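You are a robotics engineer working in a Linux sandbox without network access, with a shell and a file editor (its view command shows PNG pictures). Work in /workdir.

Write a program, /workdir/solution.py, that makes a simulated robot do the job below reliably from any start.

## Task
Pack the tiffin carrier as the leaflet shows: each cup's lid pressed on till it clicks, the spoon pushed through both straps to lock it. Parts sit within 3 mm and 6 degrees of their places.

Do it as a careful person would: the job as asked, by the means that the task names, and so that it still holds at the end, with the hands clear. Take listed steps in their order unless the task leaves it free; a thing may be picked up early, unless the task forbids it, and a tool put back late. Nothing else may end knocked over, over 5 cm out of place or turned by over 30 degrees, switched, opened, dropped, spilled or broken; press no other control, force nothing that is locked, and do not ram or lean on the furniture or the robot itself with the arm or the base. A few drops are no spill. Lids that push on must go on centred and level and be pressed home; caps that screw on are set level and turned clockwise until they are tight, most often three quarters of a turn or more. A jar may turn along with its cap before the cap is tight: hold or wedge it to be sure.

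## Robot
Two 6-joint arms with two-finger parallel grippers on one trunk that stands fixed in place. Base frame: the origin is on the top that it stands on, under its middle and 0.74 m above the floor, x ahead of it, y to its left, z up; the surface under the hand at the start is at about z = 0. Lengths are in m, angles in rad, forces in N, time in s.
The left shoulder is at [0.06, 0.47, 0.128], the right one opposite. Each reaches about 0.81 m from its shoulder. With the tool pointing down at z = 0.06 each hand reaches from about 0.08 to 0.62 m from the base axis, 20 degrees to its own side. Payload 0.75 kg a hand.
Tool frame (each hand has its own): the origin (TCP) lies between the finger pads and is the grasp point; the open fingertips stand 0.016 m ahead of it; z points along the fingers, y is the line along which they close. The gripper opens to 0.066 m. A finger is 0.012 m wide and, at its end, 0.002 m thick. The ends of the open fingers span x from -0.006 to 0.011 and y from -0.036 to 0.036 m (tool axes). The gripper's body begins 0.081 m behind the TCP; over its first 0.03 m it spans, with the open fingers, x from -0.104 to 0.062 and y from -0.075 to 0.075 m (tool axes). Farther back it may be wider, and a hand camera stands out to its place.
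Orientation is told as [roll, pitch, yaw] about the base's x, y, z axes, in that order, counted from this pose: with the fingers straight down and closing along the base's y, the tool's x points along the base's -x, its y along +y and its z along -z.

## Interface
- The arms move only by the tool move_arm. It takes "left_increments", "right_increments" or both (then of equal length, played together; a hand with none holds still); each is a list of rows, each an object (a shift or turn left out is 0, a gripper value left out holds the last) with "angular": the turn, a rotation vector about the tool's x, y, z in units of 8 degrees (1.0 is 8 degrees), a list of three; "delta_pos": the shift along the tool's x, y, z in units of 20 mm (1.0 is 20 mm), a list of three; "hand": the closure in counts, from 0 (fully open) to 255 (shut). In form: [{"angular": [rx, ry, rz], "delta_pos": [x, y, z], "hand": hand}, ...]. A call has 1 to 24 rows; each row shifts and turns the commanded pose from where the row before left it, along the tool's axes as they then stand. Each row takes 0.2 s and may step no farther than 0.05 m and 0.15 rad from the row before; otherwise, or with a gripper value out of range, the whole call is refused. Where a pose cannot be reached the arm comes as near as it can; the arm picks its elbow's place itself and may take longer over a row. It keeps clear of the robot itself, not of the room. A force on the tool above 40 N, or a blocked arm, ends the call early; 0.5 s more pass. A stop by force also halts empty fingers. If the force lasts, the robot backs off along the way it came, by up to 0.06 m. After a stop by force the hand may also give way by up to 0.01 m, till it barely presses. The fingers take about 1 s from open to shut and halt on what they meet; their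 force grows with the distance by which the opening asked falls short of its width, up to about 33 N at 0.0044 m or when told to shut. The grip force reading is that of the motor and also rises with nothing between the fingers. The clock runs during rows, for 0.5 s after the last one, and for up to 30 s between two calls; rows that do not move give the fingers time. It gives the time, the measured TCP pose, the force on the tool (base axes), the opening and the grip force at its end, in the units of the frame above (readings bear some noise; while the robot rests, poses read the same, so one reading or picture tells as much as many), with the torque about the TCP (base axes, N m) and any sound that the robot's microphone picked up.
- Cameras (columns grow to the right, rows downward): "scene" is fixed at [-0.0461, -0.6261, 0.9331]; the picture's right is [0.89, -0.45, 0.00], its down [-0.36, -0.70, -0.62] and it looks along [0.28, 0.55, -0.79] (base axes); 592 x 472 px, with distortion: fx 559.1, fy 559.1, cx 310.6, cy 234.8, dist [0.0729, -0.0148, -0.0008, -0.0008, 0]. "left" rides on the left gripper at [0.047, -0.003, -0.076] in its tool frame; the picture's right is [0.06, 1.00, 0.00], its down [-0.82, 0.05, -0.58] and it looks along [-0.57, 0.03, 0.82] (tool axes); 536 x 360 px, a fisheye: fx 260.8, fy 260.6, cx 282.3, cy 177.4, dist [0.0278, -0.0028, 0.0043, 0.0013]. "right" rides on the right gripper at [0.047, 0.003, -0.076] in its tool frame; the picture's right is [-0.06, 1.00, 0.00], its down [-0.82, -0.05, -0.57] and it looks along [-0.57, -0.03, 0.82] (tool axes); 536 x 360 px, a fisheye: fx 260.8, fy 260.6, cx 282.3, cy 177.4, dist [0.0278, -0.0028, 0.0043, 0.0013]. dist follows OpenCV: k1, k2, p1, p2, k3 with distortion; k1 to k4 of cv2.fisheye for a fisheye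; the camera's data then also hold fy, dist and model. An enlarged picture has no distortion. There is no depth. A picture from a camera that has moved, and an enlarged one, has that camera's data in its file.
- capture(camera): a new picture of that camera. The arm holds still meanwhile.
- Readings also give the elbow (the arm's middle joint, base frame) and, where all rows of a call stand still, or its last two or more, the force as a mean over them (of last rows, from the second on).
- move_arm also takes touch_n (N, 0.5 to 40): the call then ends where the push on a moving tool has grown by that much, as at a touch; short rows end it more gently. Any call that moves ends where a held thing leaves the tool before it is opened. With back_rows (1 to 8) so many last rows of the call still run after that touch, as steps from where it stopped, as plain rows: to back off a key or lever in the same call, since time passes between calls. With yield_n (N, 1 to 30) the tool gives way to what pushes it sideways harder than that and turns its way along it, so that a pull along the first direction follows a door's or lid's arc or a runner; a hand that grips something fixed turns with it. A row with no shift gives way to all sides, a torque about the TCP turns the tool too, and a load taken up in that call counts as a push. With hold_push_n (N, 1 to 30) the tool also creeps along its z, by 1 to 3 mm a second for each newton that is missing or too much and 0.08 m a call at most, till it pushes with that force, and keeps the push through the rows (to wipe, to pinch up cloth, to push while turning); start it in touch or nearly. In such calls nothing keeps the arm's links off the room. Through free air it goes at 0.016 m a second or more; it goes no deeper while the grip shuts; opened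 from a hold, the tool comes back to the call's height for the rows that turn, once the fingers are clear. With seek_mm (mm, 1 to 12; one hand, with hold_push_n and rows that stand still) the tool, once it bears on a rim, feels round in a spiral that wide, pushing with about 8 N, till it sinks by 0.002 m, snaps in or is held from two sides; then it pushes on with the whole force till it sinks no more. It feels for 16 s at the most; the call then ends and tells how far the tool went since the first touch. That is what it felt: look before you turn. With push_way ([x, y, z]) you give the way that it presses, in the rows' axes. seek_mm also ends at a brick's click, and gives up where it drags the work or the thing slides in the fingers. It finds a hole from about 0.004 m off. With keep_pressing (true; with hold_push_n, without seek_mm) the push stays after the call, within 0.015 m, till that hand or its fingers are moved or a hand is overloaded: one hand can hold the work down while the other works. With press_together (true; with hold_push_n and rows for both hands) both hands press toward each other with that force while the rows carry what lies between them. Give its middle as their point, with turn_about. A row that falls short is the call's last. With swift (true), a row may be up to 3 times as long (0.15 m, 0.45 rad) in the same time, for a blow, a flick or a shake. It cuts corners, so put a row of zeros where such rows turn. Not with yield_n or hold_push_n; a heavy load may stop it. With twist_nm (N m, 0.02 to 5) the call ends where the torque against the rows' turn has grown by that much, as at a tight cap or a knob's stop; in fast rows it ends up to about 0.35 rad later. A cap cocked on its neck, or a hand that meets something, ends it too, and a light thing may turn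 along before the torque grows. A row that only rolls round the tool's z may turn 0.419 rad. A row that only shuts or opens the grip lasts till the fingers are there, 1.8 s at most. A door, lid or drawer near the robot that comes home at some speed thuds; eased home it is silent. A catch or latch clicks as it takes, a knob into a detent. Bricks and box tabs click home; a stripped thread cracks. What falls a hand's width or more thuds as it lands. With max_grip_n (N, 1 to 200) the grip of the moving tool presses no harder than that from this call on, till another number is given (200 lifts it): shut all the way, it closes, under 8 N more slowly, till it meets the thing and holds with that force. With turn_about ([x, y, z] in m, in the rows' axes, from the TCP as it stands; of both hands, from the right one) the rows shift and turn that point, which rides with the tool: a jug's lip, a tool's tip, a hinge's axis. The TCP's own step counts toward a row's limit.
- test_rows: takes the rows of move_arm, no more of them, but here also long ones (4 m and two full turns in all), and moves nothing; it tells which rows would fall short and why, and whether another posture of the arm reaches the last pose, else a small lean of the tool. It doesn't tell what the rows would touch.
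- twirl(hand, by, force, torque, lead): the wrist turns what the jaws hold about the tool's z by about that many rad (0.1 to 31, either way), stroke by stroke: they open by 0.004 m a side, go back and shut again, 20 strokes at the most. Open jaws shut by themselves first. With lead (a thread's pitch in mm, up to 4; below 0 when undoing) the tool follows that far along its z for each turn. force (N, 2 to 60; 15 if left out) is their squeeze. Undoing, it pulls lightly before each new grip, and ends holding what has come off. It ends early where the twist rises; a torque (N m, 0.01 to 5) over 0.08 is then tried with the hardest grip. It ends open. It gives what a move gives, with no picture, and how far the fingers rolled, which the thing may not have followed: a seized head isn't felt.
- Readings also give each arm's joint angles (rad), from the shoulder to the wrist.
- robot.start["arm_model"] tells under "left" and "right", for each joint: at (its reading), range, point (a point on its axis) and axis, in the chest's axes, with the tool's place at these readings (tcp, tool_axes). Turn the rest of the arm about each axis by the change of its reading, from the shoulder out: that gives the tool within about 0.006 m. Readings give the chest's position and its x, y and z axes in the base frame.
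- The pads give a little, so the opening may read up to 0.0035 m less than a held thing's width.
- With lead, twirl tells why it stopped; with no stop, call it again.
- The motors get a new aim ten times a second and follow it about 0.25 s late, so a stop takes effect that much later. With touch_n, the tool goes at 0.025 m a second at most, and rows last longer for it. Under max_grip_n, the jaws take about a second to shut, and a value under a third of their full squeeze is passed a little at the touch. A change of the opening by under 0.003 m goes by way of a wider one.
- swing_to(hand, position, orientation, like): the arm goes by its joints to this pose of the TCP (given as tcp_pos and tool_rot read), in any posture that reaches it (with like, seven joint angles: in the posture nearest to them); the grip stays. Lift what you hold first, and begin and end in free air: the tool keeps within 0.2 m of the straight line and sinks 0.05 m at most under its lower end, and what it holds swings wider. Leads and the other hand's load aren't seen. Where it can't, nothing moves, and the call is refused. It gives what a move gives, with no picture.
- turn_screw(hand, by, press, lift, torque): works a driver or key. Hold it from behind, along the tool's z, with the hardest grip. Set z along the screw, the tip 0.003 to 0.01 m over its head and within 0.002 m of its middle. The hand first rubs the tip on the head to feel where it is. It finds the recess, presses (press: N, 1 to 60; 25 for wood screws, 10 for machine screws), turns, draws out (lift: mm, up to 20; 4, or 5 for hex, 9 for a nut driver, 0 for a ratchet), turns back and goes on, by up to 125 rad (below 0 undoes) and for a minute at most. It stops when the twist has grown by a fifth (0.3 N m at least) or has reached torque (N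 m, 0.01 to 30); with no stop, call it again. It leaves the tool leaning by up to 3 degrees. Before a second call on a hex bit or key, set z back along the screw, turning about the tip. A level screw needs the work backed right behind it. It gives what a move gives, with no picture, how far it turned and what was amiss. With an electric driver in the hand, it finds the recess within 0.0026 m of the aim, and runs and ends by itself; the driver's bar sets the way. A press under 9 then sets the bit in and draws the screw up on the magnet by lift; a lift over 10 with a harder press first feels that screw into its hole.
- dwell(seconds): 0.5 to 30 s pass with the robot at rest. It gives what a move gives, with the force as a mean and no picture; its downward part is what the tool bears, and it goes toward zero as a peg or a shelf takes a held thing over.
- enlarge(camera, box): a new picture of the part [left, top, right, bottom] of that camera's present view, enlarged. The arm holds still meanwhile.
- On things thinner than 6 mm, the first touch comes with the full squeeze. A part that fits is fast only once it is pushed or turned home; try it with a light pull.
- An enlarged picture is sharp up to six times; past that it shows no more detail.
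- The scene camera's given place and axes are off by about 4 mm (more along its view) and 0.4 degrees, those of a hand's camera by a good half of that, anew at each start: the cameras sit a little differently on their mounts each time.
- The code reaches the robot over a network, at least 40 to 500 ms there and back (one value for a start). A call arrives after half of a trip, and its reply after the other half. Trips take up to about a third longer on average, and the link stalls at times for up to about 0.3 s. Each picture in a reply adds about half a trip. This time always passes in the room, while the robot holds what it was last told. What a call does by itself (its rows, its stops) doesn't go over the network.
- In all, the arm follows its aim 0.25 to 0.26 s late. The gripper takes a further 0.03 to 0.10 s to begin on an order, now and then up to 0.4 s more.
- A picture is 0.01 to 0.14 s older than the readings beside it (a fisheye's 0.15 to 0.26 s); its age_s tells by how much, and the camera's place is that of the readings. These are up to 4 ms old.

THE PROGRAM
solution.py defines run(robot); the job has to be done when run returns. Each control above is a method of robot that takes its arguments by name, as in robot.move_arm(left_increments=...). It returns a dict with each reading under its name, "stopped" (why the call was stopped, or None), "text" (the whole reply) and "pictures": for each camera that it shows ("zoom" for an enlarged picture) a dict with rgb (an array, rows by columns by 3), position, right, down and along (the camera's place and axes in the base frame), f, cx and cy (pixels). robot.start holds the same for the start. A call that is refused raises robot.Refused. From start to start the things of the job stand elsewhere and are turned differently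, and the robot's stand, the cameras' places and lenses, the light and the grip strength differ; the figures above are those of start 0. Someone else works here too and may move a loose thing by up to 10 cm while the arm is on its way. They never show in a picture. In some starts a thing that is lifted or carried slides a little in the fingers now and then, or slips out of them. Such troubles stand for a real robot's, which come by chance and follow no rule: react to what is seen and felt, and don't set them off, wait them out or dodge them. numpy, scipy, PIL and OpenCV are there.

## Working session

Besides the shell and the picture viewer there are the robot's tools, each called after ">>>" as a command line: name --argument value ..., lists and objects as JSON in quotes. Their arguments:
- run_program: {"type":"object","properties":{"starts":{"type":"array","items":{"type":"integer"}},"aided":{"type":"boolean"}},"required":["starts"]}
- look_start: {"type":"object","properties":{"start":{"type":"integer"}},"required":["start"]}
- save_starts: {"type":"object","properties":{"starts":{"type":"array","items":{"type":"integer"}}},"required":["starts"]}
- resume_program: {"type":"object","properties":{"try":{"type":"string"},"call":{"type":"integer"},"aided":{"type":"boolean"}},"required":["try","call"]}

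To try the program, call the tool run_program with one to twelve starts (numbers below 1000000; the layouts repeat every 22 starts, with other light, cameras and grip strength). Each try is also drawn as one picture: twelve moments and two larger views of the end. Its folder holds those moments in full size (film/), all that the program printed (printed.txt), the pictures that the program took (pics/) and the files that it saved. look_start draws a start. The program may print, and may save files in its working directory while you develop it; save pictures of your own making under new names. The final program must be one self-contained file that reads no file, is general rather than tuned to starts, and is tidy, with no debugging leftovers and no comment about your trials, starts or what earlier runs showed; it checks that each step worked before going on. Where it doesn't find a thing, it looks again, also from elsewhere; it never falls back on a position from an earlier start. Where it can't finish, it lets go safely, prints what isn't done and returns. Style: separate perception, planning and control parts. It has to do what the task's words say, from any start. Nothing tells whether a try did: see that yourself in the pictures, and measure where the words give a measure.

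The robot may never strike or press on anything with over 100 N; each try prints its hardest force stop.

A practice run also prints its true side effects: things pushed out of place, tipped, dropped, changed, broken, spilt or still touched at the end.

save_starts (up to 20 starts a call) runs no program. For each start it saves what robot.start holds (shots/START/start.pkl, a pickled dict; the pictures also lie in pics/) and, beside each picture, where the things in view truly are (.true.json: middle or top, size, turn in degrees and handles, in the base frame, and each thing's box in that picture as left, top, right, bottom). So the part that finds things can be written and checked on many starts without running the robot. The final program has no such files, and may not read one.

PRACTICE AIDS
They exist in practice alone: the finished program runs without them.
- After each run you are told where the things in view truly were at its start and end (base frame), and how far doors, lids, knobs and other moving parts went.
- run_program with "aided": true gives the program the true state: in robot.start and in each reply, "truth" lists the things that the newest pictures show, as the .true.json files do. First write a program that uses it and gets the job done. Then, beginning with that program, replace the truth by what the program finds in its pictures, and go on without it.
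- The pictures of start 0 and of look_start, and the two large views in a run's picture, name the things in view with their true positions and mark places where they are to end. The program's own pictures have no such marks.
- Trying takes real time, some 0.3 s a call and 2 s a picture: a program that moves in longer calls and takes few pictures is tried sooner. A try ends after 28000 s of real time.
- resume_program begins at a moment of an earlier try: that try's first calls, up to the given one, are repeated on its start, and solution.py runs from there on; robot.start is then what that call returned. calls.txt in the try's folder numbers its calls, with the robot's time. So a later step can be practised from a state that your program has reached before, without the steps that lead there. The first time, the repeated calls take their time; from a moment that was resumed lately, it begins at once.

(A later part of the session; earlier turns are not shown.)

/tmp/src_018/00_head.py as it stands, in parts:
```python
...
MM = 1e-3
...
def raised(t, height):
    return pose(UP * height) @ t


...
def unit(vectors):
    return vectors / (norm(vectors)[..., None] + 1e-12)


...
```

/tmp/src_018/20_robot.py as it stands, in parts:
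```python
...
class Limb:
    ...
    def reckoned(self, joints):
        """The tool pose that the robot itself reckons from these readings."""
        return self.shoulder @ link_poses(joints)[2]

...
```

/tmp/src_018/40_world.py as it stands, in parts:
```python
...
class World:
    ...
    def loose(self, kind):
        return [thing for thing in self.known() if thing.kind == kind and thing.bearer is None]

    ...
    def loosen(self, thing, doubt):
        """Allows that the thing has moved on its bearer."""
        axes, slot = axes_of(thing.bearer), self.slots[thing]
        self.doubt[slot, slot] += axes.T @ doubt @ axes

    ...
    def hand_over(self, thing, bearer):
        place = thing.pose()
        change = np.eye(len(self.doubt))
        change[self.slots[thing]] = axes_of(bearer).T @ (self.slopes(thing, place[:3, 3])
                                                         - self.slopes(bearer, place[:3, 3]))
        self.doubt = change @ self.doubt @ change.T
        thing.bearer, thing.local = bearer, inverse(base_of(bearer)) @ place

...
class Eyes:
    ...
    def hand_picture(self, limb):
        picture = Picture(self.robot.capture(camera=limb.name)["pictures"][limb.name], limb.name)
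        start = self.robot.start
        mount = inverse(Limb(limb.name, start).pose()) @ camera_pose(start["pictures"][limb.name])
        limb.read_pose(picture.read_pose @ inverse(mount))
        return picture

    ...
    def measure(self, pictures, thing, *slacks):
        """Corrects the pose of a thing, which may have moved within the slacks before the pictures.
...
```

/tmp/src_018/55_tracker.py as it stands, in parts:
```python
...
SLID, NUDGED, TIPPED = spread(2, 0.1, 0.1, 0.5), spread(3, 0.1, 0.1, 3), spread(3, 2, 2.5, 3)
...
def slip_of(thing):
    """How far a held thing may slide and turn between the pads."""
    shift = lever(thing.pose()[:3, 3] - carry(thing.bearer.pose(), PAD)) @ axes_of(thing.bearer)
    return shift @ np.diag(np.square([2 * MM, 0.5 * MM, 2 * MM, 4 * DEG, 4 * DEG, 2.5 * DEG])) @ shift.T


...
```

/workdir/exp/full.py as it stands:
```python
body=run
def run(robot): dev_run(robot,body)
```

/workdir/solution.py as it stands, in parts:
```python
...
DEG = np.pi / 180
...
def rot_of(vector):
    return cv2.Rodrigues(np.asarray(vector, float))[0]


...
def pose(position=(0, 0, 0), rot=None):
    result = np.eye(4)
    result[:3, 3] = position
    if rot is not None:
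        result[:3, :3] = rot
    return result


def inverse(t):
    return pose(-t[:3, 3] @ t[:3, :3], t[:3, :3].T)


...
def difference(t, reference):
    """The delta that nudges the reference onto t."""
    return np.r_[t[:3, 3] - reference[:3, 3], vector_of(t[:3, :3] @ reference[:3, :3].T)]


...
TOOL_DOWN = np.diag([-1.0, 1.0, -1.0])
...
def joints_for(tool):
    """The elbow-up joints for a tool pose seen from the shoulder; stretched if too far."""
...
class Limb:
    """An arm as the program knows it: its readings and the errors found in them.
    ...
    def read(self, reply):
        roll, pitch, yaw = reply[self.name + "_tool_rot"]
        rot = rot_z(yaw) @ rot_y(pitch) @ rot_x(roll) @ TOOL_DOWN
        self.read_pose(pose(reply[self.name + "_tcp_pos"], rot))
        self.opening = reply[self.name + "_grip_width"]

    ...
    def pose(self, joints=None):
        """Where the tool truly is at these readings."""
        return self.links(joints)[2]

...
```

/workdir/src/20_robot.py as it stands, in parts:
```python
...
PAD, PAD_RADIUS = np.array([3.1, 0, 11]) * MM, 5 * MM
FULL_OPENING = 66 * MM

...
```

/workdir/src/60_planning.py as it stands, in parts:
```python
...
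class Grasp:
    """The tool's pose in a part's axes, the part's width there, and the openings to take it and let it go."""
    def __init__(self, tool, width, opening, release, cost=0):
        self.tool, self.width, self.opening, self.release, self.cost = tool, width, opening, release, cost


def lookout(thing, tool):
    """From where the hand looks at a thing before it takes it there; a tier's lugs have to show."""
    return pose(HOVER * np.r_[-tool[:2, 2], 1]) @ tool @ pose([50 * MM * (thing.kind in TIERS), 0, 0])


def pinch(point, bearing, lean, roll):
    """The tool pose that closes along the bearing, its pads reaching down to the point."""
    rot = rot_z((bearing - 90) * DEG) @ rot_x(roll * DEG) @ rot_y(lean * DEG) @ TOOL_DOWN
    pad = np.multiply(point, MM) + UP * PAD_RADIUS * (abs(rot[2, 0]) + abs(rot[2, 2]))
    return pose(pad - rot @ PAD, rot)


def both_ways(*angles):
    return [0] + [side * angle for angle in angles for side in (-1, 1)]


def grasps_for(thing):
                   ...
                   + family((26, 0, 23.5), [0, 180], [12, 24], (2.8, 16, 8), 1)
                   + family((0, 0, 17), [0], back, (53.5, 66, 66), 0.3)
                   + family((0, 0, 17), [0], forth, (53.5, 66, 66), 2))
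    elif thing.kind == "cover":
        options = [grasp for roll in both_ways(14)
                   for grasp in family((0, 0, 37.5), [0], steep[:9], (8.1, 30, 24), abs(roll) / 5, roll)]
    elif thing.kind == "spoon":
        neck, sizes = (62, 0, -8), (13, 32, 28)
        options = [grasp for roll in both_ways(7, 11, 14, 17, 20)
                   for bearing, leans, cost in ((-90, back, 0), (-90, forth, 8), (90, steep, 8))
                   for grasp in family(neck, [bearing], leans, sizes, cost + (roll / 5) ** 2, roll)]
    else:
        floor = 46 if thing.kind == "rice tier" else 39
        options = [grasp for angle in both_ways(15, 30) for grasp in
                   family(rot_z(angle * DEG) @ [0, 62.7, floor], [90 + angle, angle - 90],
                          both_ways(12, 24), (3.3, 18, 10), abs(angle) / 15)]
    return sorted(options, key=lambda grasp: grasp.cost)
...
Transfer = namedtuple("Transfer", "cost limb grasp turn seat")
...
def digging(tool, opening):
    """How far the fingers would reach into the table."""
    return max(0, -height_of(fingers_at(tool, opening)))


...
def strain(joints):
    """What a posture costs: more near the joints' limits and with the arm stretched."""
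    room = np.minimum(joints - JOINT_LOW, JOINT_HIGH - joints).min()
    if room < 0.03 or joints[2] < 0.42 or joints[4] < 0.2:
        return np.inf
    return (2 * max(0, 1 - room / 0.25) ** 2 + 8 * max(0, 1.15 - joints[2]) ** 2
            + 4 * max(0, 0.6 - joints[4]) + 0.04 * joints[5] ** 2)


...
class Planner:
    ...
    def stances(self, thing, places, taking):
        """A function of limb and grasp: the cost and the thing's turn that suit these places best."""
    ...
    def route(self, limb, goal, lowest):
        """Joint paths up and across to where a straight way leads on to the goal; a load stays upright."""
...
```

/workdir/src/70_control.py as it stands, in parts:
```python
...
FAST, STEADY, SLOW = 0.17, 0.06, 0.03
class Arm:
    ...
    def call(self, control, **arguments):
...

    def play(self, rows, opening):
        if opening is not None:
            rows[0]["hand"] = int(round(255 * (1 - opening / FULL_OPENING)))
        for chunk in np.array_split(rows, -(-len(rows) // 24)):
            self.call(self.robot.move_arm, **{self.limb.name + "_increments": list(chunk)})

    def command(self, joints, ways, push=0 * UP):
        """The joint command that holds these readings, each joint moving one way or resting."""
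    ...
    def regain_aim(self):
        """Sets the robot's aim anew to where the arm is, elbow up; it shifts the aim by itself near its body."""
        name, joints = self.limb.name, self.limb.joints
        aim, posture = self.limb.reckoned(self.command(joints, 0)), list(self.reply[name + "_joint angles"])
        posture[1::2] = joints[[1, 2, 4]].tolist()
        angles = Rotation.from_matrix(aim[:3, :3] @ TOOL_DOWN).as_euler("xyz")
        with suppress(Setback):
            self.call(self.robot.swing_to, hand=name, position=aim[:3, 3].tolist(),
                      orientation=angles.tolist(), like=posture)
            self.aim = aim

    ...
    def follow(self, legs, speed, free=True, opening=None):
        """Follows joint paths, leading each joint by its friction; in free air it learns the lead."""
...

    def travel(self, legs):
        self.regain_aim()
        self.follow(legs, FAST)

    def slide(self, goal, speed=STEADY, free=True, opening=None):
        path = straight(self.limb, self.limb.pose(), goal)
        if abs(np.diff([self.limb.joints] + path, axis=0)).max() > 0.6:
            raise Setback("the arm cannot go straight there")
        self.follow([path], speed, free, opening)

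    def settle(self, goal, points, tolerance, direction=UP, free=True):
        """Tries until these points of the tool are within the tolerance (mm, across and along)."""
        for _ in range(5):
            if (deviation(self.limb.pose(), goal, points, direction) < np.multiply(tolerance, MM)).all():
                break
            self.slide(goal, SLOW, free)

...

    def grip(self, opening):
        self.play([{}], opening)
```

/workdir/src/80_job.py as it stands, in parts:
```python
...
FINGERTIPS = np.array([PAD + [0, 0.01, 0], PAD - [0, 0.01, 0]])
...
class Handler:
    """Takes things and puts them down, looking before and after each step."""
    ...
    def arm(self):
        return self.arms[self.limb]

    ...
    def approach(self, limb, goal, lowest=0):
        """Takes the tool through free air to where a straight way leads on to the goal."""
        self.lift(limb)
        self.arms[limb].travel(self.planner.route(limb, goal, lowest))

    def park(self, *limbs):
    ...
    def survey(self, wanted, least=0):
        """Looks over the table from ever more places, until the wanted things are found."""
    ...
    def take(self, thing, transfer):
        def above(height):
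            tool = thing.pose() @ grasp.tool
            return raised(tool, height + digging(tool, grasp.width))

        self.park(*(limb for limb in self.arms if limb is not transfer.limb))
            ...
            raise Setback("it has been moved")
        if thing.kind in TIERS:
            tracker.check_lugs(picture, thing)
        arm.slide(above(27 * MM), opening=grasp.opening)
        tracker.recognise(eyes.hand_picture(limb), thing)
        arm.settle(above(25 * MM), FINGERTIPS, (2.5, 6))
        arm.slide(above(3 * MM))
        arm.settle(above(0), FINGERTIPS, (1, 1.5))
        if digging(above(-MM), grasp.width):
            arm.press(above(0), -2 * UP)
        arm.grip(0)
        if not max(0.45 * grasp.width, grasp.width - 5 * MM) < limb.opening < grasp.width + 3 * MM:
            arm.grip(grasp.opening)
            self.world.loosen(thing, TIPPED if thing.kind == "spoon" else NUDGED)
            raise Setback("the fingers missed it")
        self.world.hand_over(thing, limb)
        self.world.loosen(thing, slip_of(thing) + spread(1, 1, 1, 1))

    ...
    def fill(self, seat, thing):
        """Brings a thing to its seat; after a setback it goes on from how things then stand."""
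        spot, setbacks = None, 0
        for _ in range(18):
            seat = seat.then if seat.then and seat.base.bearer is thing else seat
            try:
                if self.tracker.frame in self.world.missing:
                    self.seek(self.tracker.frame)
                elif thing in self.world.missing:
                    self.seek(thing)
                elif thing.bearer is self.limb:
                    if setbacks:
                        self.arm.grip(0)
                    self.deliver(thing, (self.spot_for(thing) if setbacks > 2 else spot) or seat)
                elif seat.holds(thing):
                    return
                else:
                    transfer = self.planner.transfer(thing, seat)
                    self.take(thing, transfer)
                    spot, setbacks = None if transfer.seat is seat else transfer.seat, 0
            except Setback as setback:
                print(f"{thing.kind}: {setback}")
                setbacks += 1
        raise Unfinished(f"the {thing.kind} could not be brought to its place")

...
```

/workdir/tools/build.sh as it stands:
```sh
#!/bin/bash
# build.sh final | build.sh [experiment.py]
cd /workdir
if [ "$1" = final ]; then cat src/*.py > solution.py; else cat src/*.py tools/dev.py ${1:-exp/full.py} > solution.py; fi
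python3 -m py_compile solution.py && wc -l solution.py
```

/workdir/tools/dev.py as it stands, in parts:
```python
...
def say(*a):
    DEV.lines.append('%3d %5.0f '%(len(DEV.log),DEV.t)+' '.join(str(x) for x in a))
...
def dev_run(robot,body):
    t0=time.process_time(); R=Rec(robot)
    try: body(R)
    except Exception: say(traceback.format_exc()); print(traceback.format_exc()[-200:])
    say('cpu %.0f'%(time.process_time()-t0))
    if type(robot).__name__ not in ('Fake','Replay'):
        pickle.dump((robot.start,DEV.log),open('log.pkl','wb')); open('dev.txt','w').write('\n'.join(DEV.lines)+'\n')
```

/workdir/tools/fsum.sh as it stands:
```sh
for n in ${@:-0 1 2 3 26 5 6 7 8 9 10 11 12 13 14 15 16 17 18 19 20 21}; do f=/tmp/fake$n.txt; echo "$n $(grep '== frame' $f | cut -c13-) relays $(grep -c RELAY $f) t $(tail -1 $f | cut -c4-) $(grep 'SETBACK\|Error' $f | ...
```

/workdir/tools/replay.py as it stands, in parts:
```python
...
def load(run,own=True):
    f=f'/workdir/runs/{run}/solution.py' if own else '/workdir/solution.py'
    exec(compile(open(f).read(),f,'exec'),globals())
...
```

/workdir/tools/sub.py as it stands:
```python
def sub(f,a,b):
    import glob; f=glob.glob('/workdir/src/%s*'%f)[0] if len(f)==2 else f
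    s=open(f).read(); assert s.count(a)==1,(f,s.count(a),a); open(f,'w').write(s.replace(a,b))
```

```bash
cd /workdir && export OMP_NUM_THREADS=1 && cat > tools/cmd.py <<'EOF'
# commanded joints (by my model) against the readings, call by call
import sys
exec(open('/workdir/solution.py').read())
run_,hand,a,b=sys.argv[1],sys.argv[2],int(sys.argv[3]),int(sys.argv[4])
start,log=pickle.load(open(f'/workdir/runs/{run_}/log.pkl','rb')); L=Limb(hand,start); T=L.pose()
for i,(n,kw,d) in enumerate(log[:b]):
    rows=kw.get(hand+'_increments',[])
    for r in rows: T=T@pose(np.array(r.get('delta_pos',[0,0,0]))*.02,rot_of(np.array(r.get('angular',[0,0,0]))*8*DEG))
    if n=='swing_to' and kw['hand']==hand: T=pose(kw['position'],Rotation.from_euler('xyz',kw['orientation']).as_matrix()@TOOL_DOWN)
    elif not rows: continue
    L.read(d)
    if i+1>=a: print(i+1,n[:4],len(rows),'cmd',joints_for(inverse(L.shoulder)@T)[[1,2,4]].round(3).tolist(),'got',d[hand+'_joint angles'][1::2],'dpos',difference(L.pose(),T)[:3]*1e3,'t %.1f'%d['time'])
    if d['stopped']: T=L.pose()
EOF
python3 tools/cmd.py 019_start85 right 24 60
```

```text
25 move 8 cmd [0.868, 0.613, 1.316] got [0.888, 0.627, 1.314] dpos [ -2.3  -1.1 -18. ] t 42.7
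26 move 1 cmd [0.868, 0.613, 1.316] got [0.89, 0.623, 1.316] dpos [ -2.   -1.2 -16.8] t 43.5
28 move 9 cmd [1.092, 0.326, 1.375] got [1.114, 0.394, 1.347] dpos [ -5.7  -3.8 -36.7] t 46.5
29 swin 0 cmd [1.085, 0.386, 1.346] got [1.114, 0.408, 1.339] dpos [ -4.   -2.8 -26.1] t 47.4
31 move 7 cmd [1.057, 0.411, 1.318] got [1.082, 0.443, 1.304] dpos [ -4.3  -1.5 -27.3] t 49.8
32 move 6 cmd [1.049, 0.498, 1.238] got [1.079, 0.506, 1.241] dpos [ -3.9  -2.8 -22.5] t 51.6
33 move 3 cmd [1.05, 0.507, 1.228] got [1.073, 0.515, 1.23] dpos [ -3.4  -2.3 -18.4] t 52.9
34 move 3 cmd [1.051, 0.506, 1.228] got [1.084, 0.496, 1.243] dpos [ -2.9  -2.1 -18.6] t 54.2
35 move 3 cmd [1.05, 0.508, 1.228] got [1.072, 0.527, 1.22] dpos [ -3.5  -2.7 -21.1] t 55.4
36 move 1 cmd [1.05, 0.508, 1.228] got [1.073, 0.513, 1.229] dpos [ -2.2  -2.8 -17.1] t 57.7
37 move 4 cmd [1.044, 0.486, 1.248] got [1.073, 0.487, 1.251] dpos [ -2.9  -1.5 -19.9] t 59.1
43 move 4 cmd [1.045, 0.503, 1.229] got [1.061, 0.511, 1.232] dpos [ -2.9  -2.1 -13.8] t 95.6
44 move 1 cmd [1.045, 0.503, 1.229] got [1.061, 0.51, 1.232] dpos [ -2.9  -2.  -13.5] t 96.7
45 move 8 cmd [1.111, 0.201, 1.458] got [1.093, 0.34, 1.388] dpos [ -3.2  -2.3 -33.2] t 98.9
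46 swin 0 cmd [1.069, 0.327, 1.391] got [1.091, 0.363, 1.375] dpos [ -3.   -1.8 -26.9] t 99.8
48 swin 0 cmd [1.133, 0.22, 1.441] got [1.122, 0.272, 1.417] dpos [-1.2 -1.  -9.6] t 101.2
49 move 9 cmd [0.839, 0.673, 1.253] got [0.867, 0.689, 1.246] dpos [ -1.7  -1.5 -23.4] t 103.6
50 move 1 cmd [0.839, 0.673, 1.253] got [0.867, 0.682, 1.251] dpos [ -1.9  -1.  -21.5] t 104.9
52 move 8 cmd [1.078, 0.345, 1.349] got [1.093, 0.4, 1.325] dpos [ -4.5  -2.1 -28.4] t 107.6
53 swin 0 cmd [1.065, 0.393, 1.325] got [1.093, 0.407, 1.319] dpos [ -2.9  -1.3 -22.9] t 108.4
55 move 4 cmd [1.052, 0.407, 1.302] got [1.084, 0.428, 1.299] dpos [ -3.5  -3.3 -28.1] t 110.2
56 move 4 cmd [1.051, 0.406, 1.303] got [1.075, 0.415, 1.302] dpos [ -1.7  -2.2 -19.2] t 111.7
57 move 7 cmd [1.044, 0.495, 1.223] got [1.07, 0.496, 1.23] dpos [ -3.   -2.3 -17.8] t 113.8
58 move 4 cmd [1.045, 0.504, 1.213] got [1.07, 0.52, 1.208] dpos [ -3.6  -2.9 -22.3] t 115.2
59 move 3 cmd [1.046, 0.503, 1.214] got [1.086, 0.499, 1.22] dpos [ -3.5  -2.4 -25.4] t 116.5
60 move 4 cmd [1.045, 0.504, 1.213] got [1.068, 0.52, 1.208] dpos [ -3.4  -2.3 -20.5] t 117.9
```

```bash
cd /workdir && cat > /tmp/e5.py <<'EOF'
exec(open('/workdir/tools/sub.py').read())
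sub('70','''        """Sets the robot's aim anew to where the arm is, elbow up; it shifts the aim by itself near its body."""
        name, joints = self.limb.name, self.limb.joints
        aim, posture = self.limb.reckoned(self.command(joints, 0)), list(self.reply[name + "_joint angles"])
        posture[1::2] = joints[[1, 2, 4]].tolist()
''','''        """Sets the robot's aim anew, as it shifts it by itself near its body; a straight elbow is bent up."""
        name, joints = self.limb.name, self.limb.joints
        posture = list(self.reply[name + "_joint angles"])
        if posture[3] < 0.33:
            joints = joints + (0.7 - joints[2]) * np.array([0, -0.5, 1, 0, -0.5, 0])
            posture[1::2] = joints[[1, 2, 4]].tolist()
        aim = self.limb.reckoned(self.command(joints, 0))
''')
sub('70','''    def travel(self, legs):
        self.regain_aim()
        self.follow(legs, FAST)

''','')
sub('80','''        self.arms[limb].travel(self.planner.route(limb, goal, lowest))
''','''        self.arms[limb].regain_aim()
        self.arms[limb].follow(self.planner.route(limb, goal, lowest), FAST)
''')
sub('60','joints[2] < 0.42','joints[2] < 0.48')
sub('70','''    def play(self, rows, opening):''','''    def play(self, rows, opening, **options):''')
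sub('70','''list(chunk)})''','''list(chunk)}, **options)''')
sub('70','''    def grip(self, opening):
        self.play([{}], opening)''','''    def grip(self, opening, force=FULL_SQUEEZE):
        self.play([{}], opening, max_grip_n=force)''')
sub('20','FULL_OPENING = 66 * MM','FULL_OPENING, FULL_SQUEEZE = 66 * MM, 200')
sub('60','''        self.tool, self.width, self.opening, self.release, self.cost = tool, width, opening, release, cost
''','''        self.tool, self.width, self.opening, self.release, self.cost = tool, width, opening, release, cost

    @property
    def force(self):
        """Fingers that close at a slant squeeze gently, lest the part flips."""
        return 10 if abs(self.tool[2, 1]) > 0.15 else FULL_SQUEEZE
''')
sub('80','''        arm.grip(0)
        if not''','''        arm.grip(0, grasp.force)
        if not''')
sub('80','self.arm.grip(0)','self.arm.grip(0, self.grasp.force)')
EOF
python3 /tmp/e5.py && cat > exp/s1.py <<'EOF'
def body(robot):
    H=Handler(robot); w=H.world; H.survey(list(w.missing),least=2); sp=w.loose('spoon')[0]
    R=w.limbs['right']; arm=H.arms[R]; home=None
    for r0,depth in ((20,-8),(22,-8),(20,-8),(22,-8),(24,-8),(28,-8)):
        try:
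            taking=H.planner.stances(sp,[sp.pose()],True)
            gs=[(Grasp(pinch((62,0,depth),-90,0,roll),.013,.032,.028),roll) for roll in both_ways(r0)]
            g,roll=next((g,r) for g,r in gs if taking(R,g)[1] is not None)
            say('== test',g.force,depth,roll)
            H.take(sp,Transfer(0,R,g,pose(),None)); home=R.pose()
            arm.slide(raised(home,.008)); ws=[]
            for k in range(4):
                arm.call(robot.dwell,seconds=8); ws.append(R.opening*1e3)
            H.eyes.measure([H.eyes.hand_picture(R)],sp,slip_of(sp),9*slip_of(sp))
            say('== widths',ws)
            arm.settle(home,FINGERTIPS,(1,1.5)); w.hand_over(sp,None); arm.grip(.028); arm.slide(raised(R.pose(),.03)); w.loosen(sp,TIPPED)
            H.eyes.measure([H.eyes.hand_picture(R)],sp,TIPPED,9*TIPPED)
        except (Setback,StopIteration): pass
def run(robot): dev_run(robot,body)
EOF
tools/build.sh exp/s1.py
```

```text
2259 solution.py
```

>>> run_program --starts '[80,85]' --aided true

```text
start 80: the program ran to its end; ended at 277 s after 143 calls; force stops 0; side effects: none; picture: runs/020_start80/film.png
truly, at the start (base frame, m): tiffin frame middle [0.374, 0.233, 0.102], turned -93.0 degrees; rice tier middle [0.177, 0.313, 0.031], turned 172.0 degrees; empty tier middle [0.412, 0.424, 0.031], turned -87.0 degrees; pickle cup middle [0.153, -0.002, 0.016], turned -128.0 degrees; pickle cup middle [0.41, 0.108, 0.016], turned -163.0 degrees; pickle cup middle [0.09, 0.151, 0.016], turned 51.0 degrees; empty tier middle [0.491, 0.688, 0.031], turned 29.0 degrees; chutney cup middle [0.239, 0.201, 0.016], turned 127.0 degrees; chutney cup middle [0.317, -0.003, 0.016], turned -91.0 degrees; chutney cup middle [0.278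, 0.102, 0.016], turned 136.0 degrees; tiffin cover middle [0.204, 0.638, 0.025], turned 102.0 degrees; locking spoon middle [0.572, -0.052, 0.013], turned -57.0 degrees; cup lid middle [0.245, -0.084, 0.01], turned -90.0 degrees; cup lid middle [0.053, -0.09, 0.01], turned 15.0 degrees; cup lid middle [0.435, -0.024, 0.01], turned -26.0 degrees; cup lid middle [0.149, -0.154, 0.01], turned -60.0 degrees
truly, at the end (base frame, m): tiffin frame middle [0.374, 0.233, 0.102], turned -93.0 degrees; rice tier middle [0.177, 0.313, 0.031], turned 172.0 degrees; empty tier middle [0.412, 0.424, 0.031], turned -87.0 degrees; pickle cup middle [0.153, -0.002, 0.016], turned -128.0 degrees; pickle cup middle [0.41, 0.108, 0.016], turned -163.0 degrees; pickle cup middle [0.09, 0.151, 0.016], turned 51.0 degrees; empty tier middle [0.491, 0.688, 0.031], turned 29.0 degrees; chutney cup middle [0.239, 0.201, 0.016], turned 127.0 degrees; chutney cup middle [0.317, -0.003, 0.016], turned -91.0 degrees; chutney cup middle [0.278, 0.102, 0.016], turned 136.0 degrees; tiffin cover middle [0.204, 0.638, 0.025], turned 102.0 degrees; locking spoon middle [0.567, -0.052, 0.005], turned -25.0 degrees; cup lid middle [0.245, -0.084, 0.01], turned -90.0 degrees; cup lid middle [0.053, -0.09, 0.01], turned 15.0 degrees; cup lid middle [0.45, 0.006, 0.01], turned -11.0 degrees; cup lid middle [0.149, -0.154, 0.01], turned -60.0 degrees

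start 85: the program ran to its end; ended at 231 s after 113 calls; force stops 0; side effects: none; picture: runs/020_start85/film.png
truly, at the start (base frame, m): tiffin frame middle [0.368, 0.138, 0.102], turned 63.0 degrees; rice tier middle [0.171, 0.267, 0.031], turned 5.0 degrees; empty tier middle [0.39, 0.397, 0.031], turned -5.0 degrees; pickle cup middle [0.186, 0.037, 0.016], turned 167.0 degrees; pickle cup middle [0.521, 0.062, 0.016], turned -160.0 degrees; pickle cup middle [0.175, 0.129, 0.016], turned 45.0 degrees; empty tier middle [0.514, 0.605, 0.031], turned -57.0 degrees; chutney cup middle [0.249, -0.096, 0.016], turned -90.0 degrees; chutney cup middle [0.145, -0.072, 0.016], turned -11.0 degrees; chutney cup middle [0.442, -0.031, 0.016], turned 141.0 degrees; tiffin cover middle [0.283, 0.572, 0.025], turned -18.0 degrees; locking spoon middle [0.613, -0.112, 0.013], turned -62.0 degrees; cup lid middle [0.348, -0.11, 0.01], turned 64.0 degrees; cup lid middle [0.431, -0.132, 0.01], turned 87.0 degrees; cup lid middle [0.199, -0.191, 0.01], turned 143.0 degrees; cup lid middle [0.08, -0.205, 0.01], turned -90.0 degrees
truly, at the end (base frame, m): tiffin frame middle [0.368, 0.138, 0.102], turned 63.0 degrees; rice tier middle [0.171, 0.267, 0.031], turned 5.0 degrees; empty tier middle [0.39, 0.397, 0.031], turned -5.0 degrees; pickle cup middle [0.186, 0.037, 0.016], turned 167.0 degrees; pickle cup middle [0.521, 0.062, 0.016], turned -160.0 degrees; pickle cup middle [0.175, 0.129, 0.016], turned 45.0 degrees; empty tier middle [0.514, 0.605, 0.031], turned -57.0 degrees; chutney cup middle [0.249, -0.096, 0.016], turned -90.0 degrees; chutney cup middle [0.145, -0.072, 0.016], turned -11.0 degrees; chutney cup middle [0.442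, -0.031, 0.016], turned 141.0 degrees; tiffin cover middle [0.283, 0.572, 0.025], turned -18.0 degrees; locking spoon middle [0.594, -0.126, 0.016], turned -37.0 degrees; cup lid middle [0.348, -0.11, 0.01], turned 64.0 degrees; cup lid middle [0.431, -0.132, 0.01], turned 87.0 degrees; cup lid middle [0.199, -0.191, 0.01], turned 143.0 degrees; cup lid middle [0.08, -0.205, 0.01], turned -90.0 degrees
```

```bash
cd /workdir && for s in 80 85; do grep -B1 '== widths' runs/020_start$s/dev.txt | grep see | awk '{print $NF}' | tr '\n' ' '; echo; grep '== \|SETB\|grip 0' runs/020_start$s/dev.txt | cut -c11-80 | tr '\n' ' ' | sed 's/== test/\n/g'; echo; done; python3 tools/cmd.py 020_start80 right 1 8
```

```text
2.7/2 7.9/1 

 10 -8 -20   grip 0.0 -> 13.1 8.7 == widths [13.100000000000001, 13.100000000000001, 13.100000000000001, 
 10 -8 -22   grip 0.0 -> 0.0 19.9 ** SETBACK the fingers missed it 
 10 -8 -20   grip 0.0 -> 0.0 32.1 ** SETBACK the fingers missed it 
 10 -8 -22   grip 0.0 -> 0.0 29.6 ** SETBACK the fingers missed it 
 10 -8 -24   grip 0.0 -> 8.9 9.4 == widths [0.0, 0.0, 0.0, 0.0] 
 10 -8 -28   grip 0.0 -> 6.7 19.4 ** SETBACK the fingers missed it 
3.6/1 3.7/5 

 10 -8 -20   grip 0.0 -> 13.0 9.4 == widths [13.0, 13.0, 13.0, 13.0] 
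 10 -8 -22   grip 0.0 -> 1.6 29.5 ** SETBACK the fingers missed it 
 10 -8 -20   grip 0.0 -> 12.4 9.0 == widths [12.3, 12.3, 12.200000000000001, 12.200000000000001] 
 10 -8 -22   grip 0.0 -> 1.8 11.4 ** SETBACK the fingers missed it 
 10 -8 -24   grip 0.0 -> 0.2 19.2 ** SETBACK the fingers missed it 
 10 -8 -28 ** SETBACK it has been moved 
3 swin 0 cmd [0.567, 0.695, 1.854] got [0.916, 0.035, 2.211] dpos [ 8.3  9.1 -2.6] t 6.2
4 move 21 cmd [0.411, 0.626, 1.991] got [0.463, 0.604, 2.004] dpos [  8.6  -0.7 -18.1] t 11.1
5 move 21 cmd [0.218, 0.973, 1.924] got [0.237, 0.976, 1.925] dpos [ 0.6 -2.8 -8.8] t 15.9
```

```bash
cd /workdir && export OMP_NUM_THREADS=1 OPENBLAS_NUM_THREADS=1 && cat > /tmp/e6.py <<'EOF'
exec(open('/workdir/tools/sub.py').read())
sub('70','(0.7 - joints[2]) * np.array([0, -0.5, 1, 0, -0.5, 0])','(1.1 - joints[2]) * np.array([0, -0.75, 1, 0, -0.25, 0])')
sub('60','both_ways(7, 11, 14, 17, 20)','both_ways(7, 12, 15, 17, 18.5, 20)')
sub('80','''            return raised(tool, height + digging(tool, grasp.width))
''','''            return raised(tool, digging(tool, grasp.width)) @ pose(height * unit(tool[2, :3] * [1, 0, 1]))
''')
sub('80','''        if digging(above(-MM), grasp.width):''','''        if digging(raised(above(0), -MM), grasp.width):''')
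sub('60','''        return 10 if abs(self.tool[2, 1]) > 0.15 else FULL_SQUEEZE''','''        return 10 if abs(self.tool[2, 1]) > np.sin(14.5 * DEG) else FULL_SQUEEZE''')
EOF
python3 /tmp/e6.py && tools/build.sh && timeout 570 python3 tools/fake.py 14 19 3 16 ; grep -h 'plan spoon' /tmp/fake{14,19,3}.txt | cut -c18-; bash tools/fsum.sh 14 19 3 16
```

```text
2242 solution.py
 spoon at [580. -56.] by right cost 26.2/16.0 w 13 lean -0 RELAY [220.  -0.] cpu 2
 spoon at [220.   0.] by left cost 1.2/0.0 w 13 lean 1 cpu 0
 spoon at [ 614. -114.] by right cost 26.0/13.7 w 13 lean -0 RELAY [180.  -0.] cpu 3
 spoon at [180.   0.] by left cost 1.4/0.0 w 13 lean 1 cpu 0
 spoon at [550.  74.] by right cost 9.1/3.0 w 13 lean -45 RELAY [260.  -0.] cpu 3
 spoon at [260.  -0.] by left cost 1.3/0.0 w 13 lean 1 cpu 0
14  frame [381. 227.] 87 relays 2 t   1033 cpu 23 
19  frame [367. 136.] 63 relays 4 t   1144 cpu 26 
3  frame [352. 290.] 69 relays 1 t    929 cpu 20 
16  frame [475. 286.] -67 relays 1 t    934 cpu 21 
```

>>> run_program --starts '[80,67,68,71,72,73,82,84]' --aided true

```text
start 80: the program ran to its end; ended at 1133 s after 882 calls; force stops 1, the hardest at 40 N; side effects: none; picture: runs/021_start80/film.png
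truly, at the start (base frame, m): tiffin frame middle [0.374, 0.233, 0.102], turned -93.0 degrees; rice tier middle [0.177, 0.313, 0.031], turned 172.0 degrees; empty tier middle [0.412, 0.424, 0.031], turned -87.0 degrees; pickle cup middle [0.153, -0.002, 0.016], turned -128.0 degrees; pickle cup middle [0.41, 0.108, 0.016], turned -163.0 degrees; pickle cup middle [0.09, 0.151, 0.016], turned 51.0 degrees; empty tier middle [0.491, 0.688, 0.031], turned 29.0 degrees; chutney cup middle [0.239, 0.201, 0.016], turned 127.0 degrees; chutney cup middle [0.317, -0.003, 0.016], turned -91.0 degrees; chutney cup middle [0.278, 0.102, 0.016], turned 136.0 degrees; tiffin cover middle [0.204, 0.638, 0.025], turned 102.0 degrees; locking spoon middle [0.572, -0.052, 0.013], turned -57.0 degrees; cup lid middle [0.245, -0.084, 0.01], turned -90.0 degrees; cup lid middle [0.053, -0.09, 0.01], turned 15.0 degrees; cup lid middle [0.435, -0.024, 0.01], turned -26.0 degrees; cup lid middle [0.149, -0.154, 0.01], turned -60.0 degrees
truly, at the end (base frame, m): tiffin frame middle [0.375, 0.233, 0.102], turned -94.0 degrees; rice tier middle [0.375, 0.233, 0.036], turned 86.0 degrees; empty tier middle [0.374, 0.233, 0.092], turned -94.0 degrees; empty tier middle [0.375, 0.234, 0.148], turned -94.0 degrees; tiffin cover middle [0.375, 0.233, 0.198], turned 87.0 degrees; locking spoon middle [0.378, 0.262, 0.182], turned 86.0 degrees; parts board middle [0.33, -0.925, 0.008], turned -90.0 degrees; outer burner cap middle [0.367, -0.925, 0.023], turned -90.0 degrees; priming dish middle [0.367, -0.837, 0.015], turned -90.0 degrees; tiffin leaflet middle [0.673, 0.349, 0.133], turned -92.0 degrees
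rice tier: its lugs are elsewhere than they seemed
spoon: the arm stopped: stopped in row 6 (right hand): the force on the tool passed its limit at 40 N (the readings are from after the stop); the commanded pose is now the measured one

start 67: the program ran to its end; ended at 1466 s after 1080 calls; force stops 0; side effects: none; picture: runs/021_start67/film.png
truly, at the start (base frame, m): tiffin frame middle [0.363, 0.063, 0.102], turned -93.0 degrees; rice tier middle [0.089, 0.133, 0.031], turned 179.0 degrees; empty tier middle [0.383, 0.236, 0.031], turned -92.0 degrees; pickle cup middle [0.412, -0.071, 0.016], turned 112.0 degrees; pickle cup middle [0.271, -0.094, 0.016], turned -165.0 degrees; pickle cup middle [0.643, -0.293, 0.016], turned -34.0 degrees; empty tier middle [0.629, 0.401, 0.031], turned 155.0 degrees; chutney cup middle [0.23, 0.117, 0.016], turned 173.0 degrees; chutney cup middle [0.433, -0.172, 0.016], turned -175.0 degrees; chutney cup middle [0.516, 0.01, 0.016], turned 88.0 degrees; tiffin cover middle [0.164, 0.316, 0.025], turned 172.0 degrees; locking spoon middle [0.5, -0.253, 0.013], turned -90.0 degrees; cup lid middle [0.138, -0.23, 0.01], turned 130.0 degrees; cup lid middle [0.125, 0.011, 0.01], turned -156.0 degrees; cup lid middle [0.239, -0.248, 0.01], turned -88.0 degrees; cup lid middle [0.209, -0.374, 0.01], turned -105.0 degrees
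truly, at the end (base frame, m): tiffin frame middle [0.363, 0.063, 0.102], turned -93.0 degrees; rice tier middle [0.363, 0.063, 0.036], turned -93.0 degrees; empty tier middle [0.364, 0.064, 0.092], turned 88.0 degrees; empty tier middle [0.364, 0.064, 0.148], turned 87.0 degrees; tiffin cover middle [0.364, 0.063, 0.198], turned 87.0 degrees; locking spoon middle [0.366, 0.092, 0.182], turned 87.0 degrees; cooker leg middle [0.215, -0.622, 0.106], turned -90.0 degrees; pump plunger middle [0.215, -0.674, 0.046], turned -90.0 degrees; cooker leg middle [0.215, -0.57, 0.106], turned -90.0 degrees; cooker tank middle [0.37, -0.84, 0.057], turned -90.0 degrees; cooker leg middle [0.218, -0.522, 0.106], turned -94.0 degrees

start 68: the program ran to its end; ended at 1787 s after 1080 calls; force stops 0; side effects: none; picture: runs/021_start68/film.png
truly, at the start (base frame, m): tiffin frame middle [0.374, 0.15, 0.102], turned -99.0 degrees; rice tier middle [0.186, 0.136, 0.031], turned 177.0 degrees; empty tier middle [0.201, 0.314, 0.031], turned 90.0 degrees; pickle cup middle [0.147, -0.279, 0.016], turned -21.0 degrees; pickle cup middle [0.416, 0.302, 0.016], turned -134.0 degrees; pickle cup middle [0.385, -0.032, 0.016], turned -52.0 degrees; empty tier middle [0.624, 0.493, 0.031], turned 112.0 degrees; chutney cup middle [0.116, -0.029, 0.016], turned -91.0 degrees; chutney cup middle [0.089, -0.129, 0.016], turned -175.0 degrees; chutney cup middle [0.515, 0.157, 0.016], turned -12.0 degrees; tiffin cover middle [0.269, 0.534, 0.025], turned -74.0 degrees; locking spoon middle [0.51, -0.151, 0.013], turned -97.0 degrees; cup lid middle [0.177, -0.139, 0.01], turned -95.0 degrees; cup lid middle [0.256, -0.205, 0.01], turned -94.0 degrees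; cup lid middle [0.339, -0.204, 0.01], turned -82.0 degrees; cup lid middle [0.283, 0.014, 0.01], turned -144.0 degrees
truly, at the end (base frame, m): tiffin frame middle [0.375, 0.15, 0.102], turned -99.0 degrees; rice tier middle [0.374, 0.15, 0.036], turned 81.0 degrees; empty tier middle [0.375, 0.149, 0.092], turned -99.0 degrees; empty tier middle [0.375, 0.15, 0.148], turned 81.0 degrees; tiffin cover middle [0.375, 0.15, 0.198], turned -99.0 degrees; locking spoon middle [0.379, 0.178, 0.182], turned 81.0 degrees; priming dish middle [0.367, -0.937, 0.015], turned -90.0 degrees; parts board middle [0.33, -1.025, 0.008], turned -90.0 degrees; cooker tank middle [0.37, -0.74, 0.057], turned -90.0 degrees; cooker leg middle [0.22, -0.527, 0.106], turned -101.0 degrees; outer burner cap middle [0.367, -1.025, 0.023], turned -90.0 degrees

start 71: the program ran to its end; ended at 1642 s after 1122 calls; force stops 0; side effects: none; picture: runs/021_start71/film.png
truly, at the start (base frame, m): tiffin frame middle [0.375, 0.106, 0.102], turned -97.0 degrees; rice tier middle [0.167, 0.317, 0.031], turned -114.0 degrees; empty tier middle [0.382, 0.304, 0.031], turned -17.0 degrees; pickle cup middle [0.206, 0.104, 0.016], turned -53.0 degrees; pickle cup middle [0.106, 0.115, 0.016], turned -103.0 degrees; pickle cup middle [0.534, 0.104, 0.016], turned -138.0 degrees; empty tier middle [0.51, 0.534, 0.031], turned -2.0 degrees; chutney cup middle [0.136, -0.109, 0.016], turned 62.0 degrees; chutney cup middle [0.327, -0.078, 0.016], turned -171.0 degrees; chutney cup middle [0.536, -0.026, 0.016], turned -84.0 degrees; tiffin cover middle [0.246, 0.609, 0.025], turned 139.0 degrees; locking spoon middle [0.478, -0.214, 0.013], turned -104.0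 degrees; cup lid middle [0.238, -0.147, 0.01], turned 97.0 degrees; cup lid middle [0.242, -0.001, 0.01], turned 79.0 degrees; cup lid middle [0.632, -0.122, 0.01], turned -93.0 degrees; cup lid middle [0.325, -0.2, 0.01], turned -98.0 degrees
truly, at the end (base frame, m): tiffin frame middle [0.377, 0.105, 0.102], turned -97.0 degrees; rice tier middle [0.377, 0.104, 0.036], turned 83.0 degrees; empty tier middle [0.377, 0.105, 0.092], turned 83.0 degrees; empty tier middle [0.377, 0.105, 0.148], turned -97.0 degrees; tiffin cover middle [0.377, 0.106, 0.198], turned 83.0 degrees; locking spoon middle [0.382, 0.135, 0.182], turned 83.0 degrees; priming dish middle [0.367, -0.937, 0.015], turned -90.0 degrees; parts board middle [0.33, -1.025, 0.008], turned -90.0 degrees; cooker tank middle [0.37, -0.74, 0.057], turned -90.0 degrees; cooker leg middle [0.219, -0.525, 0.106], turned -101.0 degrees; outer burner cap middle [0.367, -1.025, 0.023], turned -90.0 degrees
lid: it did not click

start 72: the program ran to its end; ended at 1410 s after 874 calls; force stops 7, the hardest at 40 N; side effects: none; picture: runs/021_start72/film.png
truly, at the start (base frame, m): tiffin frame middle [0.186, 0.154, 0.102], turned 79.0 degrees; rice tier middle [0.187, 0.343, 0.031], turned 1.0 degrees; empty tier middle [0.369, 0.312, 0.031], turned 79.0 degrees; pickle cup middle [0.25, 0.02, 0.016], turned -88.0 degrees; pickle cup middle [0.437, 0.167, 0.016], turned 75.0 degrees; pickle cup middle [0.309, -0.143, 0.016], turned -69.0 degrees; empty tier middle [0.471, 0.537, 0.031], turned 171.0 degrees; chutney cup middle [0.221, -0.113, 0.016], turned 54.0 degrees; chutney cup middle [0.5, 0.063, 0.016], turned -49.0 degrees; chutney cup middle [0.454, -0.034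, 0.016], turned 91.0 degrees; tiffin cover middle [0.253, 0.604, 0.025], turned 162.0 degrees; locking spoon middle [0.517, -0.154, 0.013], turned -92.0 degrees; cup lid middle [0.091, -0.138, 0.01], turned 76.0 degrees; cup lid middle [0.717, -0.162, 0.01], turned -72.0 degrees; cup lid middle [0.369, 0.069, 0.01], turned 34.0 degrees; cup lid middle [0.175, -0.213, 0.01], turned -67.0 degrees
truly, at the end (base frame, m): tiffin frame middle [0.186, 0.154, 0.102], turned 79.0 degrees; rice tier middle [0.187, 0.154, 0.036], turned -101.0 degrees; empty tier middle [0.187, 0.154, 0.092], turned 79.0 degrees; empty tier middle [0.187, 0.153, 0.148], turned 79.0 degrees; chutney cup middle [0.154, 0.16, 0.139], turned -47.0 degrees; chutney cup middle [0.196, 0.121, 0.139], turned -76.0 degrees; chutney cup middle [0.207, 0.177, 0.139], turned 170.0 degrees; tiffin cover middle [0.253, 0.604, 0.025], turned 162.0 degrees; locking spoon middle [0.517, -0.154, 0.013], turned -92.0 degrees; cup lid middle [0.717, -0.162, 0.01], turned -72.0 degrees; cup lid middle [0.196, 0.121, 0.16], turned 89.0 degrees; cup lid middle [0.154, 0.16, 0.16], turned -36.0 degrees; cooker tank middle [0.37, -0.74, 0.057], turned -90.0 degrees; priming dish middle [0.367, -0.937, 0.015], turned -90.0 degrees; parts board middle [0.33, -1.025, 0.008], turned -90.0 degrees; cooker leg middle [0.219, -0.526, 0.106], turned -101.0 degrees
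: the arm stopped: stopped in row 6 (right hand): the arm was blocked (upper arm on something outside); the commanded pose is now the measured one
lid: the arm stopped: stopped in row 5 (right hand): the force on the tool passed its limit at 40 N (the readings are from after the stop); the commanded pose is now the measured one
lid: the arm stopped: stopped in row 4 (right hand): the force on the tool passed its limit at 40 N (the readings are from after the stop); the commanded pose is now the measured one
lid: the arm stopped: stopped in row 4 (right hand): the arm was blocked (upper arm on something outside); the commanded pose is now the measured one
lid: the arm stopped: stopped in row 6 (right hand): the arm was blocked (upper arm on something outside); the commanded pose is now the measured one
lid: the arm stopped: stopped in row 5 (right hand): the arm was blocked (upper arm on something outside); the commanded pose is now the measured one
lid: the arm stopped: stopped in row 4 (right hand): the force on the tool passed its limit at 40 N (the readings are from after the stop); the commanded pose is now the measured one
lid: the arm stopped: stopped in row 6 (right hand): the arm was blocked (upper arm on something outside); the commanded pose is now the measured one
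lid: the arm stopped: stopped in row 6 (right hand): the arm was blocked (upper arm on something outside); the commanded pose is now the measured one
lid: the arm stopped: stopped in row 4 (right hand): the force on the tool passed its limit at 40 N (the readings are from after the stop); the commanded pose is now the measured one
lid: the arm stopped: stopped in row 6 (right hand): the arm was blocked (upper arm on something outside); the commanded pose is now the measured one
lid: the arm stopped: stopped in row 4 (right hand): the force on the tool passed its limit at 40 N (the readings are from after the stop); the commanded pose is now the measured one
lid: the arm stopped: stopped in row 5 (right hand): the arm was blocked (upper arm on something outside); the commanded pose is now the measured one
lid: the arm stopped: stopped in row 6 (right hand): the arm was blocked (upper arm on something outside); the commanded pose is now the measured one
lid: the arm stopped: stopped in row 5 (right hand): the arm was blocked (upper arm on something outside); the commanded pose is now the measured one
Not finished: the lid could not be brought to its place. Not packed: lid, cover, spoon.

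start 73: the program ran to its end; ended at 1525 s after 1195 calls; force stops 0; side effects: none; picture: runs/021_start73/film.png
truly, at the start (base frame, m): tiffin frame middle [0.381, 0.107, 0.102], turned -112.0 degrees; rice tier middle [0.104, 0.302, 0.031], turned 168.0 degrees; empty tier middle [0.369, 0.338, 0.031], turned -72.0 degrees; pickle cup middle [0.199, 0.156, 0.016], turned 38.0 degrees; pickle cup middle [0.166, 0.064, 0.016], turned 95.0 degrees; pickle cup middle [0.542, 0.073, 0.016], turned 135.0 degrees; empty tier middle [0.538, 0.558, 0.031], turned -92.0 degrees; chutney cup middle [0.303, -0.158, 0.016], turned -92.0 degrees; chutney cup middle [0.089, -0.033, 0.016], turned 6.0 degrees; chutney cup middle [0.604, -0.23, 0.016], turned 118.0 degrees; tiffin cover middle [0.269, 0.555, 0.025], turned 155.0 degrees; locking spoon middle [0.521, -0.132, 0.013], turned -94.0 degrees; cup lid middle [0.191, -0.195, 0.01], turned -2.0 degrees; cup lid middle [0.401, -0.201, 0.01], turned -92.0 degrees; cup lid middle [0.444, -0.043, 0.01], turned 177.0 degrees; cup lid middle [0.376, -0.287, 0.01], turned -29.0 degrees
truly, at the end (base frame, m): tiffin frame middle [0.38, 0.104, 0.102], turned -113.0 degrees; rice tier middle [0.38, 0.104, 0.036], turned 67.0 degrees; empty tier middle [0.38, 0.103, 0.092], turned -113.0 degrees; empty tier middle [0.38, 0.104, 0.148], turned -113.0 degrees; tiffin cover middle [0.379, 0.104, 0.198], turned 67.0 degrees; locking spoon middle [0.39, 0.131, 0.182], turned 67.0 degrees; cooker tank middle [0.37, -0.74, 0.057], turned -90.0 degrees; priming dish middle [0.367, -0.937, 0.015], turned -90.0 degrees; parts board middle [0.33, -1.025, 0.008], turned -90.0 degrees; cooker leg middle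 [0.218, -0.527, 0.106], turned -92.0 degrees; pump plunger middle [0.216, -0.575, 0.046], turned -90.0 degrees; outer burner cap middle [0.367, -1.025, 0.023], turned -90.0 degrees
rice tier: the arm stopped: stopped in row 8 (left hand): the held thing left the tool; the commanded pose is now the measured one
rice tier: it has slipped out of the fingers
rice tier: its lugs are elsewhere than they seemed
empty tier: the arm stopped: stopped in row 9 (left hand): the held thing left the tool; the commanded pose is now the measured one
empty tier: it has slipped out of the fingers
spoon: it does not go in

start 82: the program ran to its end; ended at 1363 s after 847 calls; force stops 0; side effects: none; picture: runs/021_start82/film.png
truly, at the start (base frame, m): tiffin frame middle [0.469, 0.291, 0.102], turned 113.0 degrees; rice tier middle [0.244, 0.402, 0.031], turned 87.0 degrees; empty tier middle [0.485, 0.472, 0.031], turned -90.0 degrees; pickle cup middle [0.416, -0.081, 0.016], turned -148.0 degrees; pickle cup middle [0.187, 0.133, 0.016], turned 86.0 degrees; pickle cup middle [0.417, 0.101, 0.016], turned -89.0 degrees; empty tier middle [0.469, 0.708, 0.031], turned -84.0 degrees; chutney cup middle [0.189, 0.042, 0.016], turned -84.0 degrees; chutney cup middle [0.31, 0.029, 0.016], turned -113.0 degrees; chutney cup middle [0.205, 0.276, 0.016], turned 6.0 degrees; tiffin cover middle [0.194, 0.634, 0.025], turned 156.0 degrees; locking spoon middle [0.487, -0.013, 0.013], turned -91.0 degrees; cup lid middle [0.302, -0.084, 0.01], turned -4.0 degrees; cup lid middle [0.105, 0.074, 0.01], turned 110.0 degrees; cup lid middle [0.305, 0.282, 0.01], turned -28.0 degrees; cup lid middle [0.195, -0.135, 0.01], turned 68.0 degrees
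truly, at the end (base frame, m): tiffin frame middle [0.469, 0.291, 0.102], turned 113.0 degrees; rice tier middle [0.469, 0.292, 0.036], turned -67.0 degrees; empty tier middle [0.469, 0.292, 0.092], turned 112.0 degrees; empty tier middle [0.468, 0.291, 0.148], turned -68.0 degrees; tiffin cover middle [0.468, 0.291, 0.198], turned 112.0 degrees; locking spoon middle [0.456, 0.318, 0.182], turned 112.0 degrees; parts board middle [0.33, -0.875, 0.008], turned -90.0 degrees; outer burner cap middle [0.367, -0.875, 0.023], turned -90.0 degrees; priming dish middle [0.367, -0.787, 0.015], turned -90.0 degrees
empty tier: its lugs are elsewhere than they seemed

start 84: the program ran to its end; ended at 1916 s after 1166 calls; force stops 0; side effects: none; picture: runs/021_start84/film.png
truly, at the start (base frame, m): tiffin frame middle [0.351, 0.134, 0.102], turned -86.0 degrees; rice tier middle [0.171, 0.251, 0.031], turned 0.0 degrees; empty tier middle [0.43, 0.321, 0.031], turned -87.0 degrees; pickle cup middle [0.298, -0.1, 0.016], turned 115.0 degrees; pickle cup middle [0.064, -0.152, 0.016], turned 68.0 degrees; pickle cup middle [0.393, 0.015, 0.016], turned -175.0 degrees; empty tier middle [0.542, 0.544, 0.031], turned -153.0 degrees; chutney cup middle [0.19, -0.22, 0.016], turned -108.0 degrees; chutney cup middle [0.201, 0.123, 0.016], turned -133.0 degrees; chutney cup middle [0.496, -0.011, 0.016], turned 96.0 degrees; tiffin cover middle [0.224, 0.493, 0.025], turned -13.0 degrees; locking spoon middle [0.523, -0.179, 0.013], turned -89.0 degrees; cup lid middle [0.333, -0.205, 0.01], turned -99.0 degrees; cup lid middle [0.644, -0.114, 0.01], turned 137.0 degrees; cup lid middle [0.447, -0.09, 0.01], turned -91.0 degrees; cup lid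 middle [0.207, -0.03, 0.01], turned 62.0 degrees
truly, at the end (base frame, m): tiffin frame middle [0.352, 0.134, 0.102], turned -86.0 degrees; rice tier middle [0.352, 0.134, 0.036], turned -87.0 degrees; empty tier middle [0.352, 0.134, 0.092], turned 94.0 degrees; empty tier middle [0.353, 0.136, 0.148], turned 94.0 degrees; tiffin cover middle [0.352, 0.134, 0.198], turned 94.0 degrees; locking spoon middle [0.351, 0.163, 0.182], turned 93.0 degrees; priming dish middle [0.367, -0.937, 0.015], turned -90.0 degrees; cooker tank middle [0.37, -0.74, 0.057], turned -90.0 degrees; parts board middle [0.33, -1.025, 0.008], turned -90.0 degrees; cooker leg middle [0.22, -0.526, 0.106], turned -101.0 degrees; outer burner cap middle [0.367, -1.025, 0.023], turned -90.0 degrees
empty tier: its lugs are elsewhere than they seemed
```

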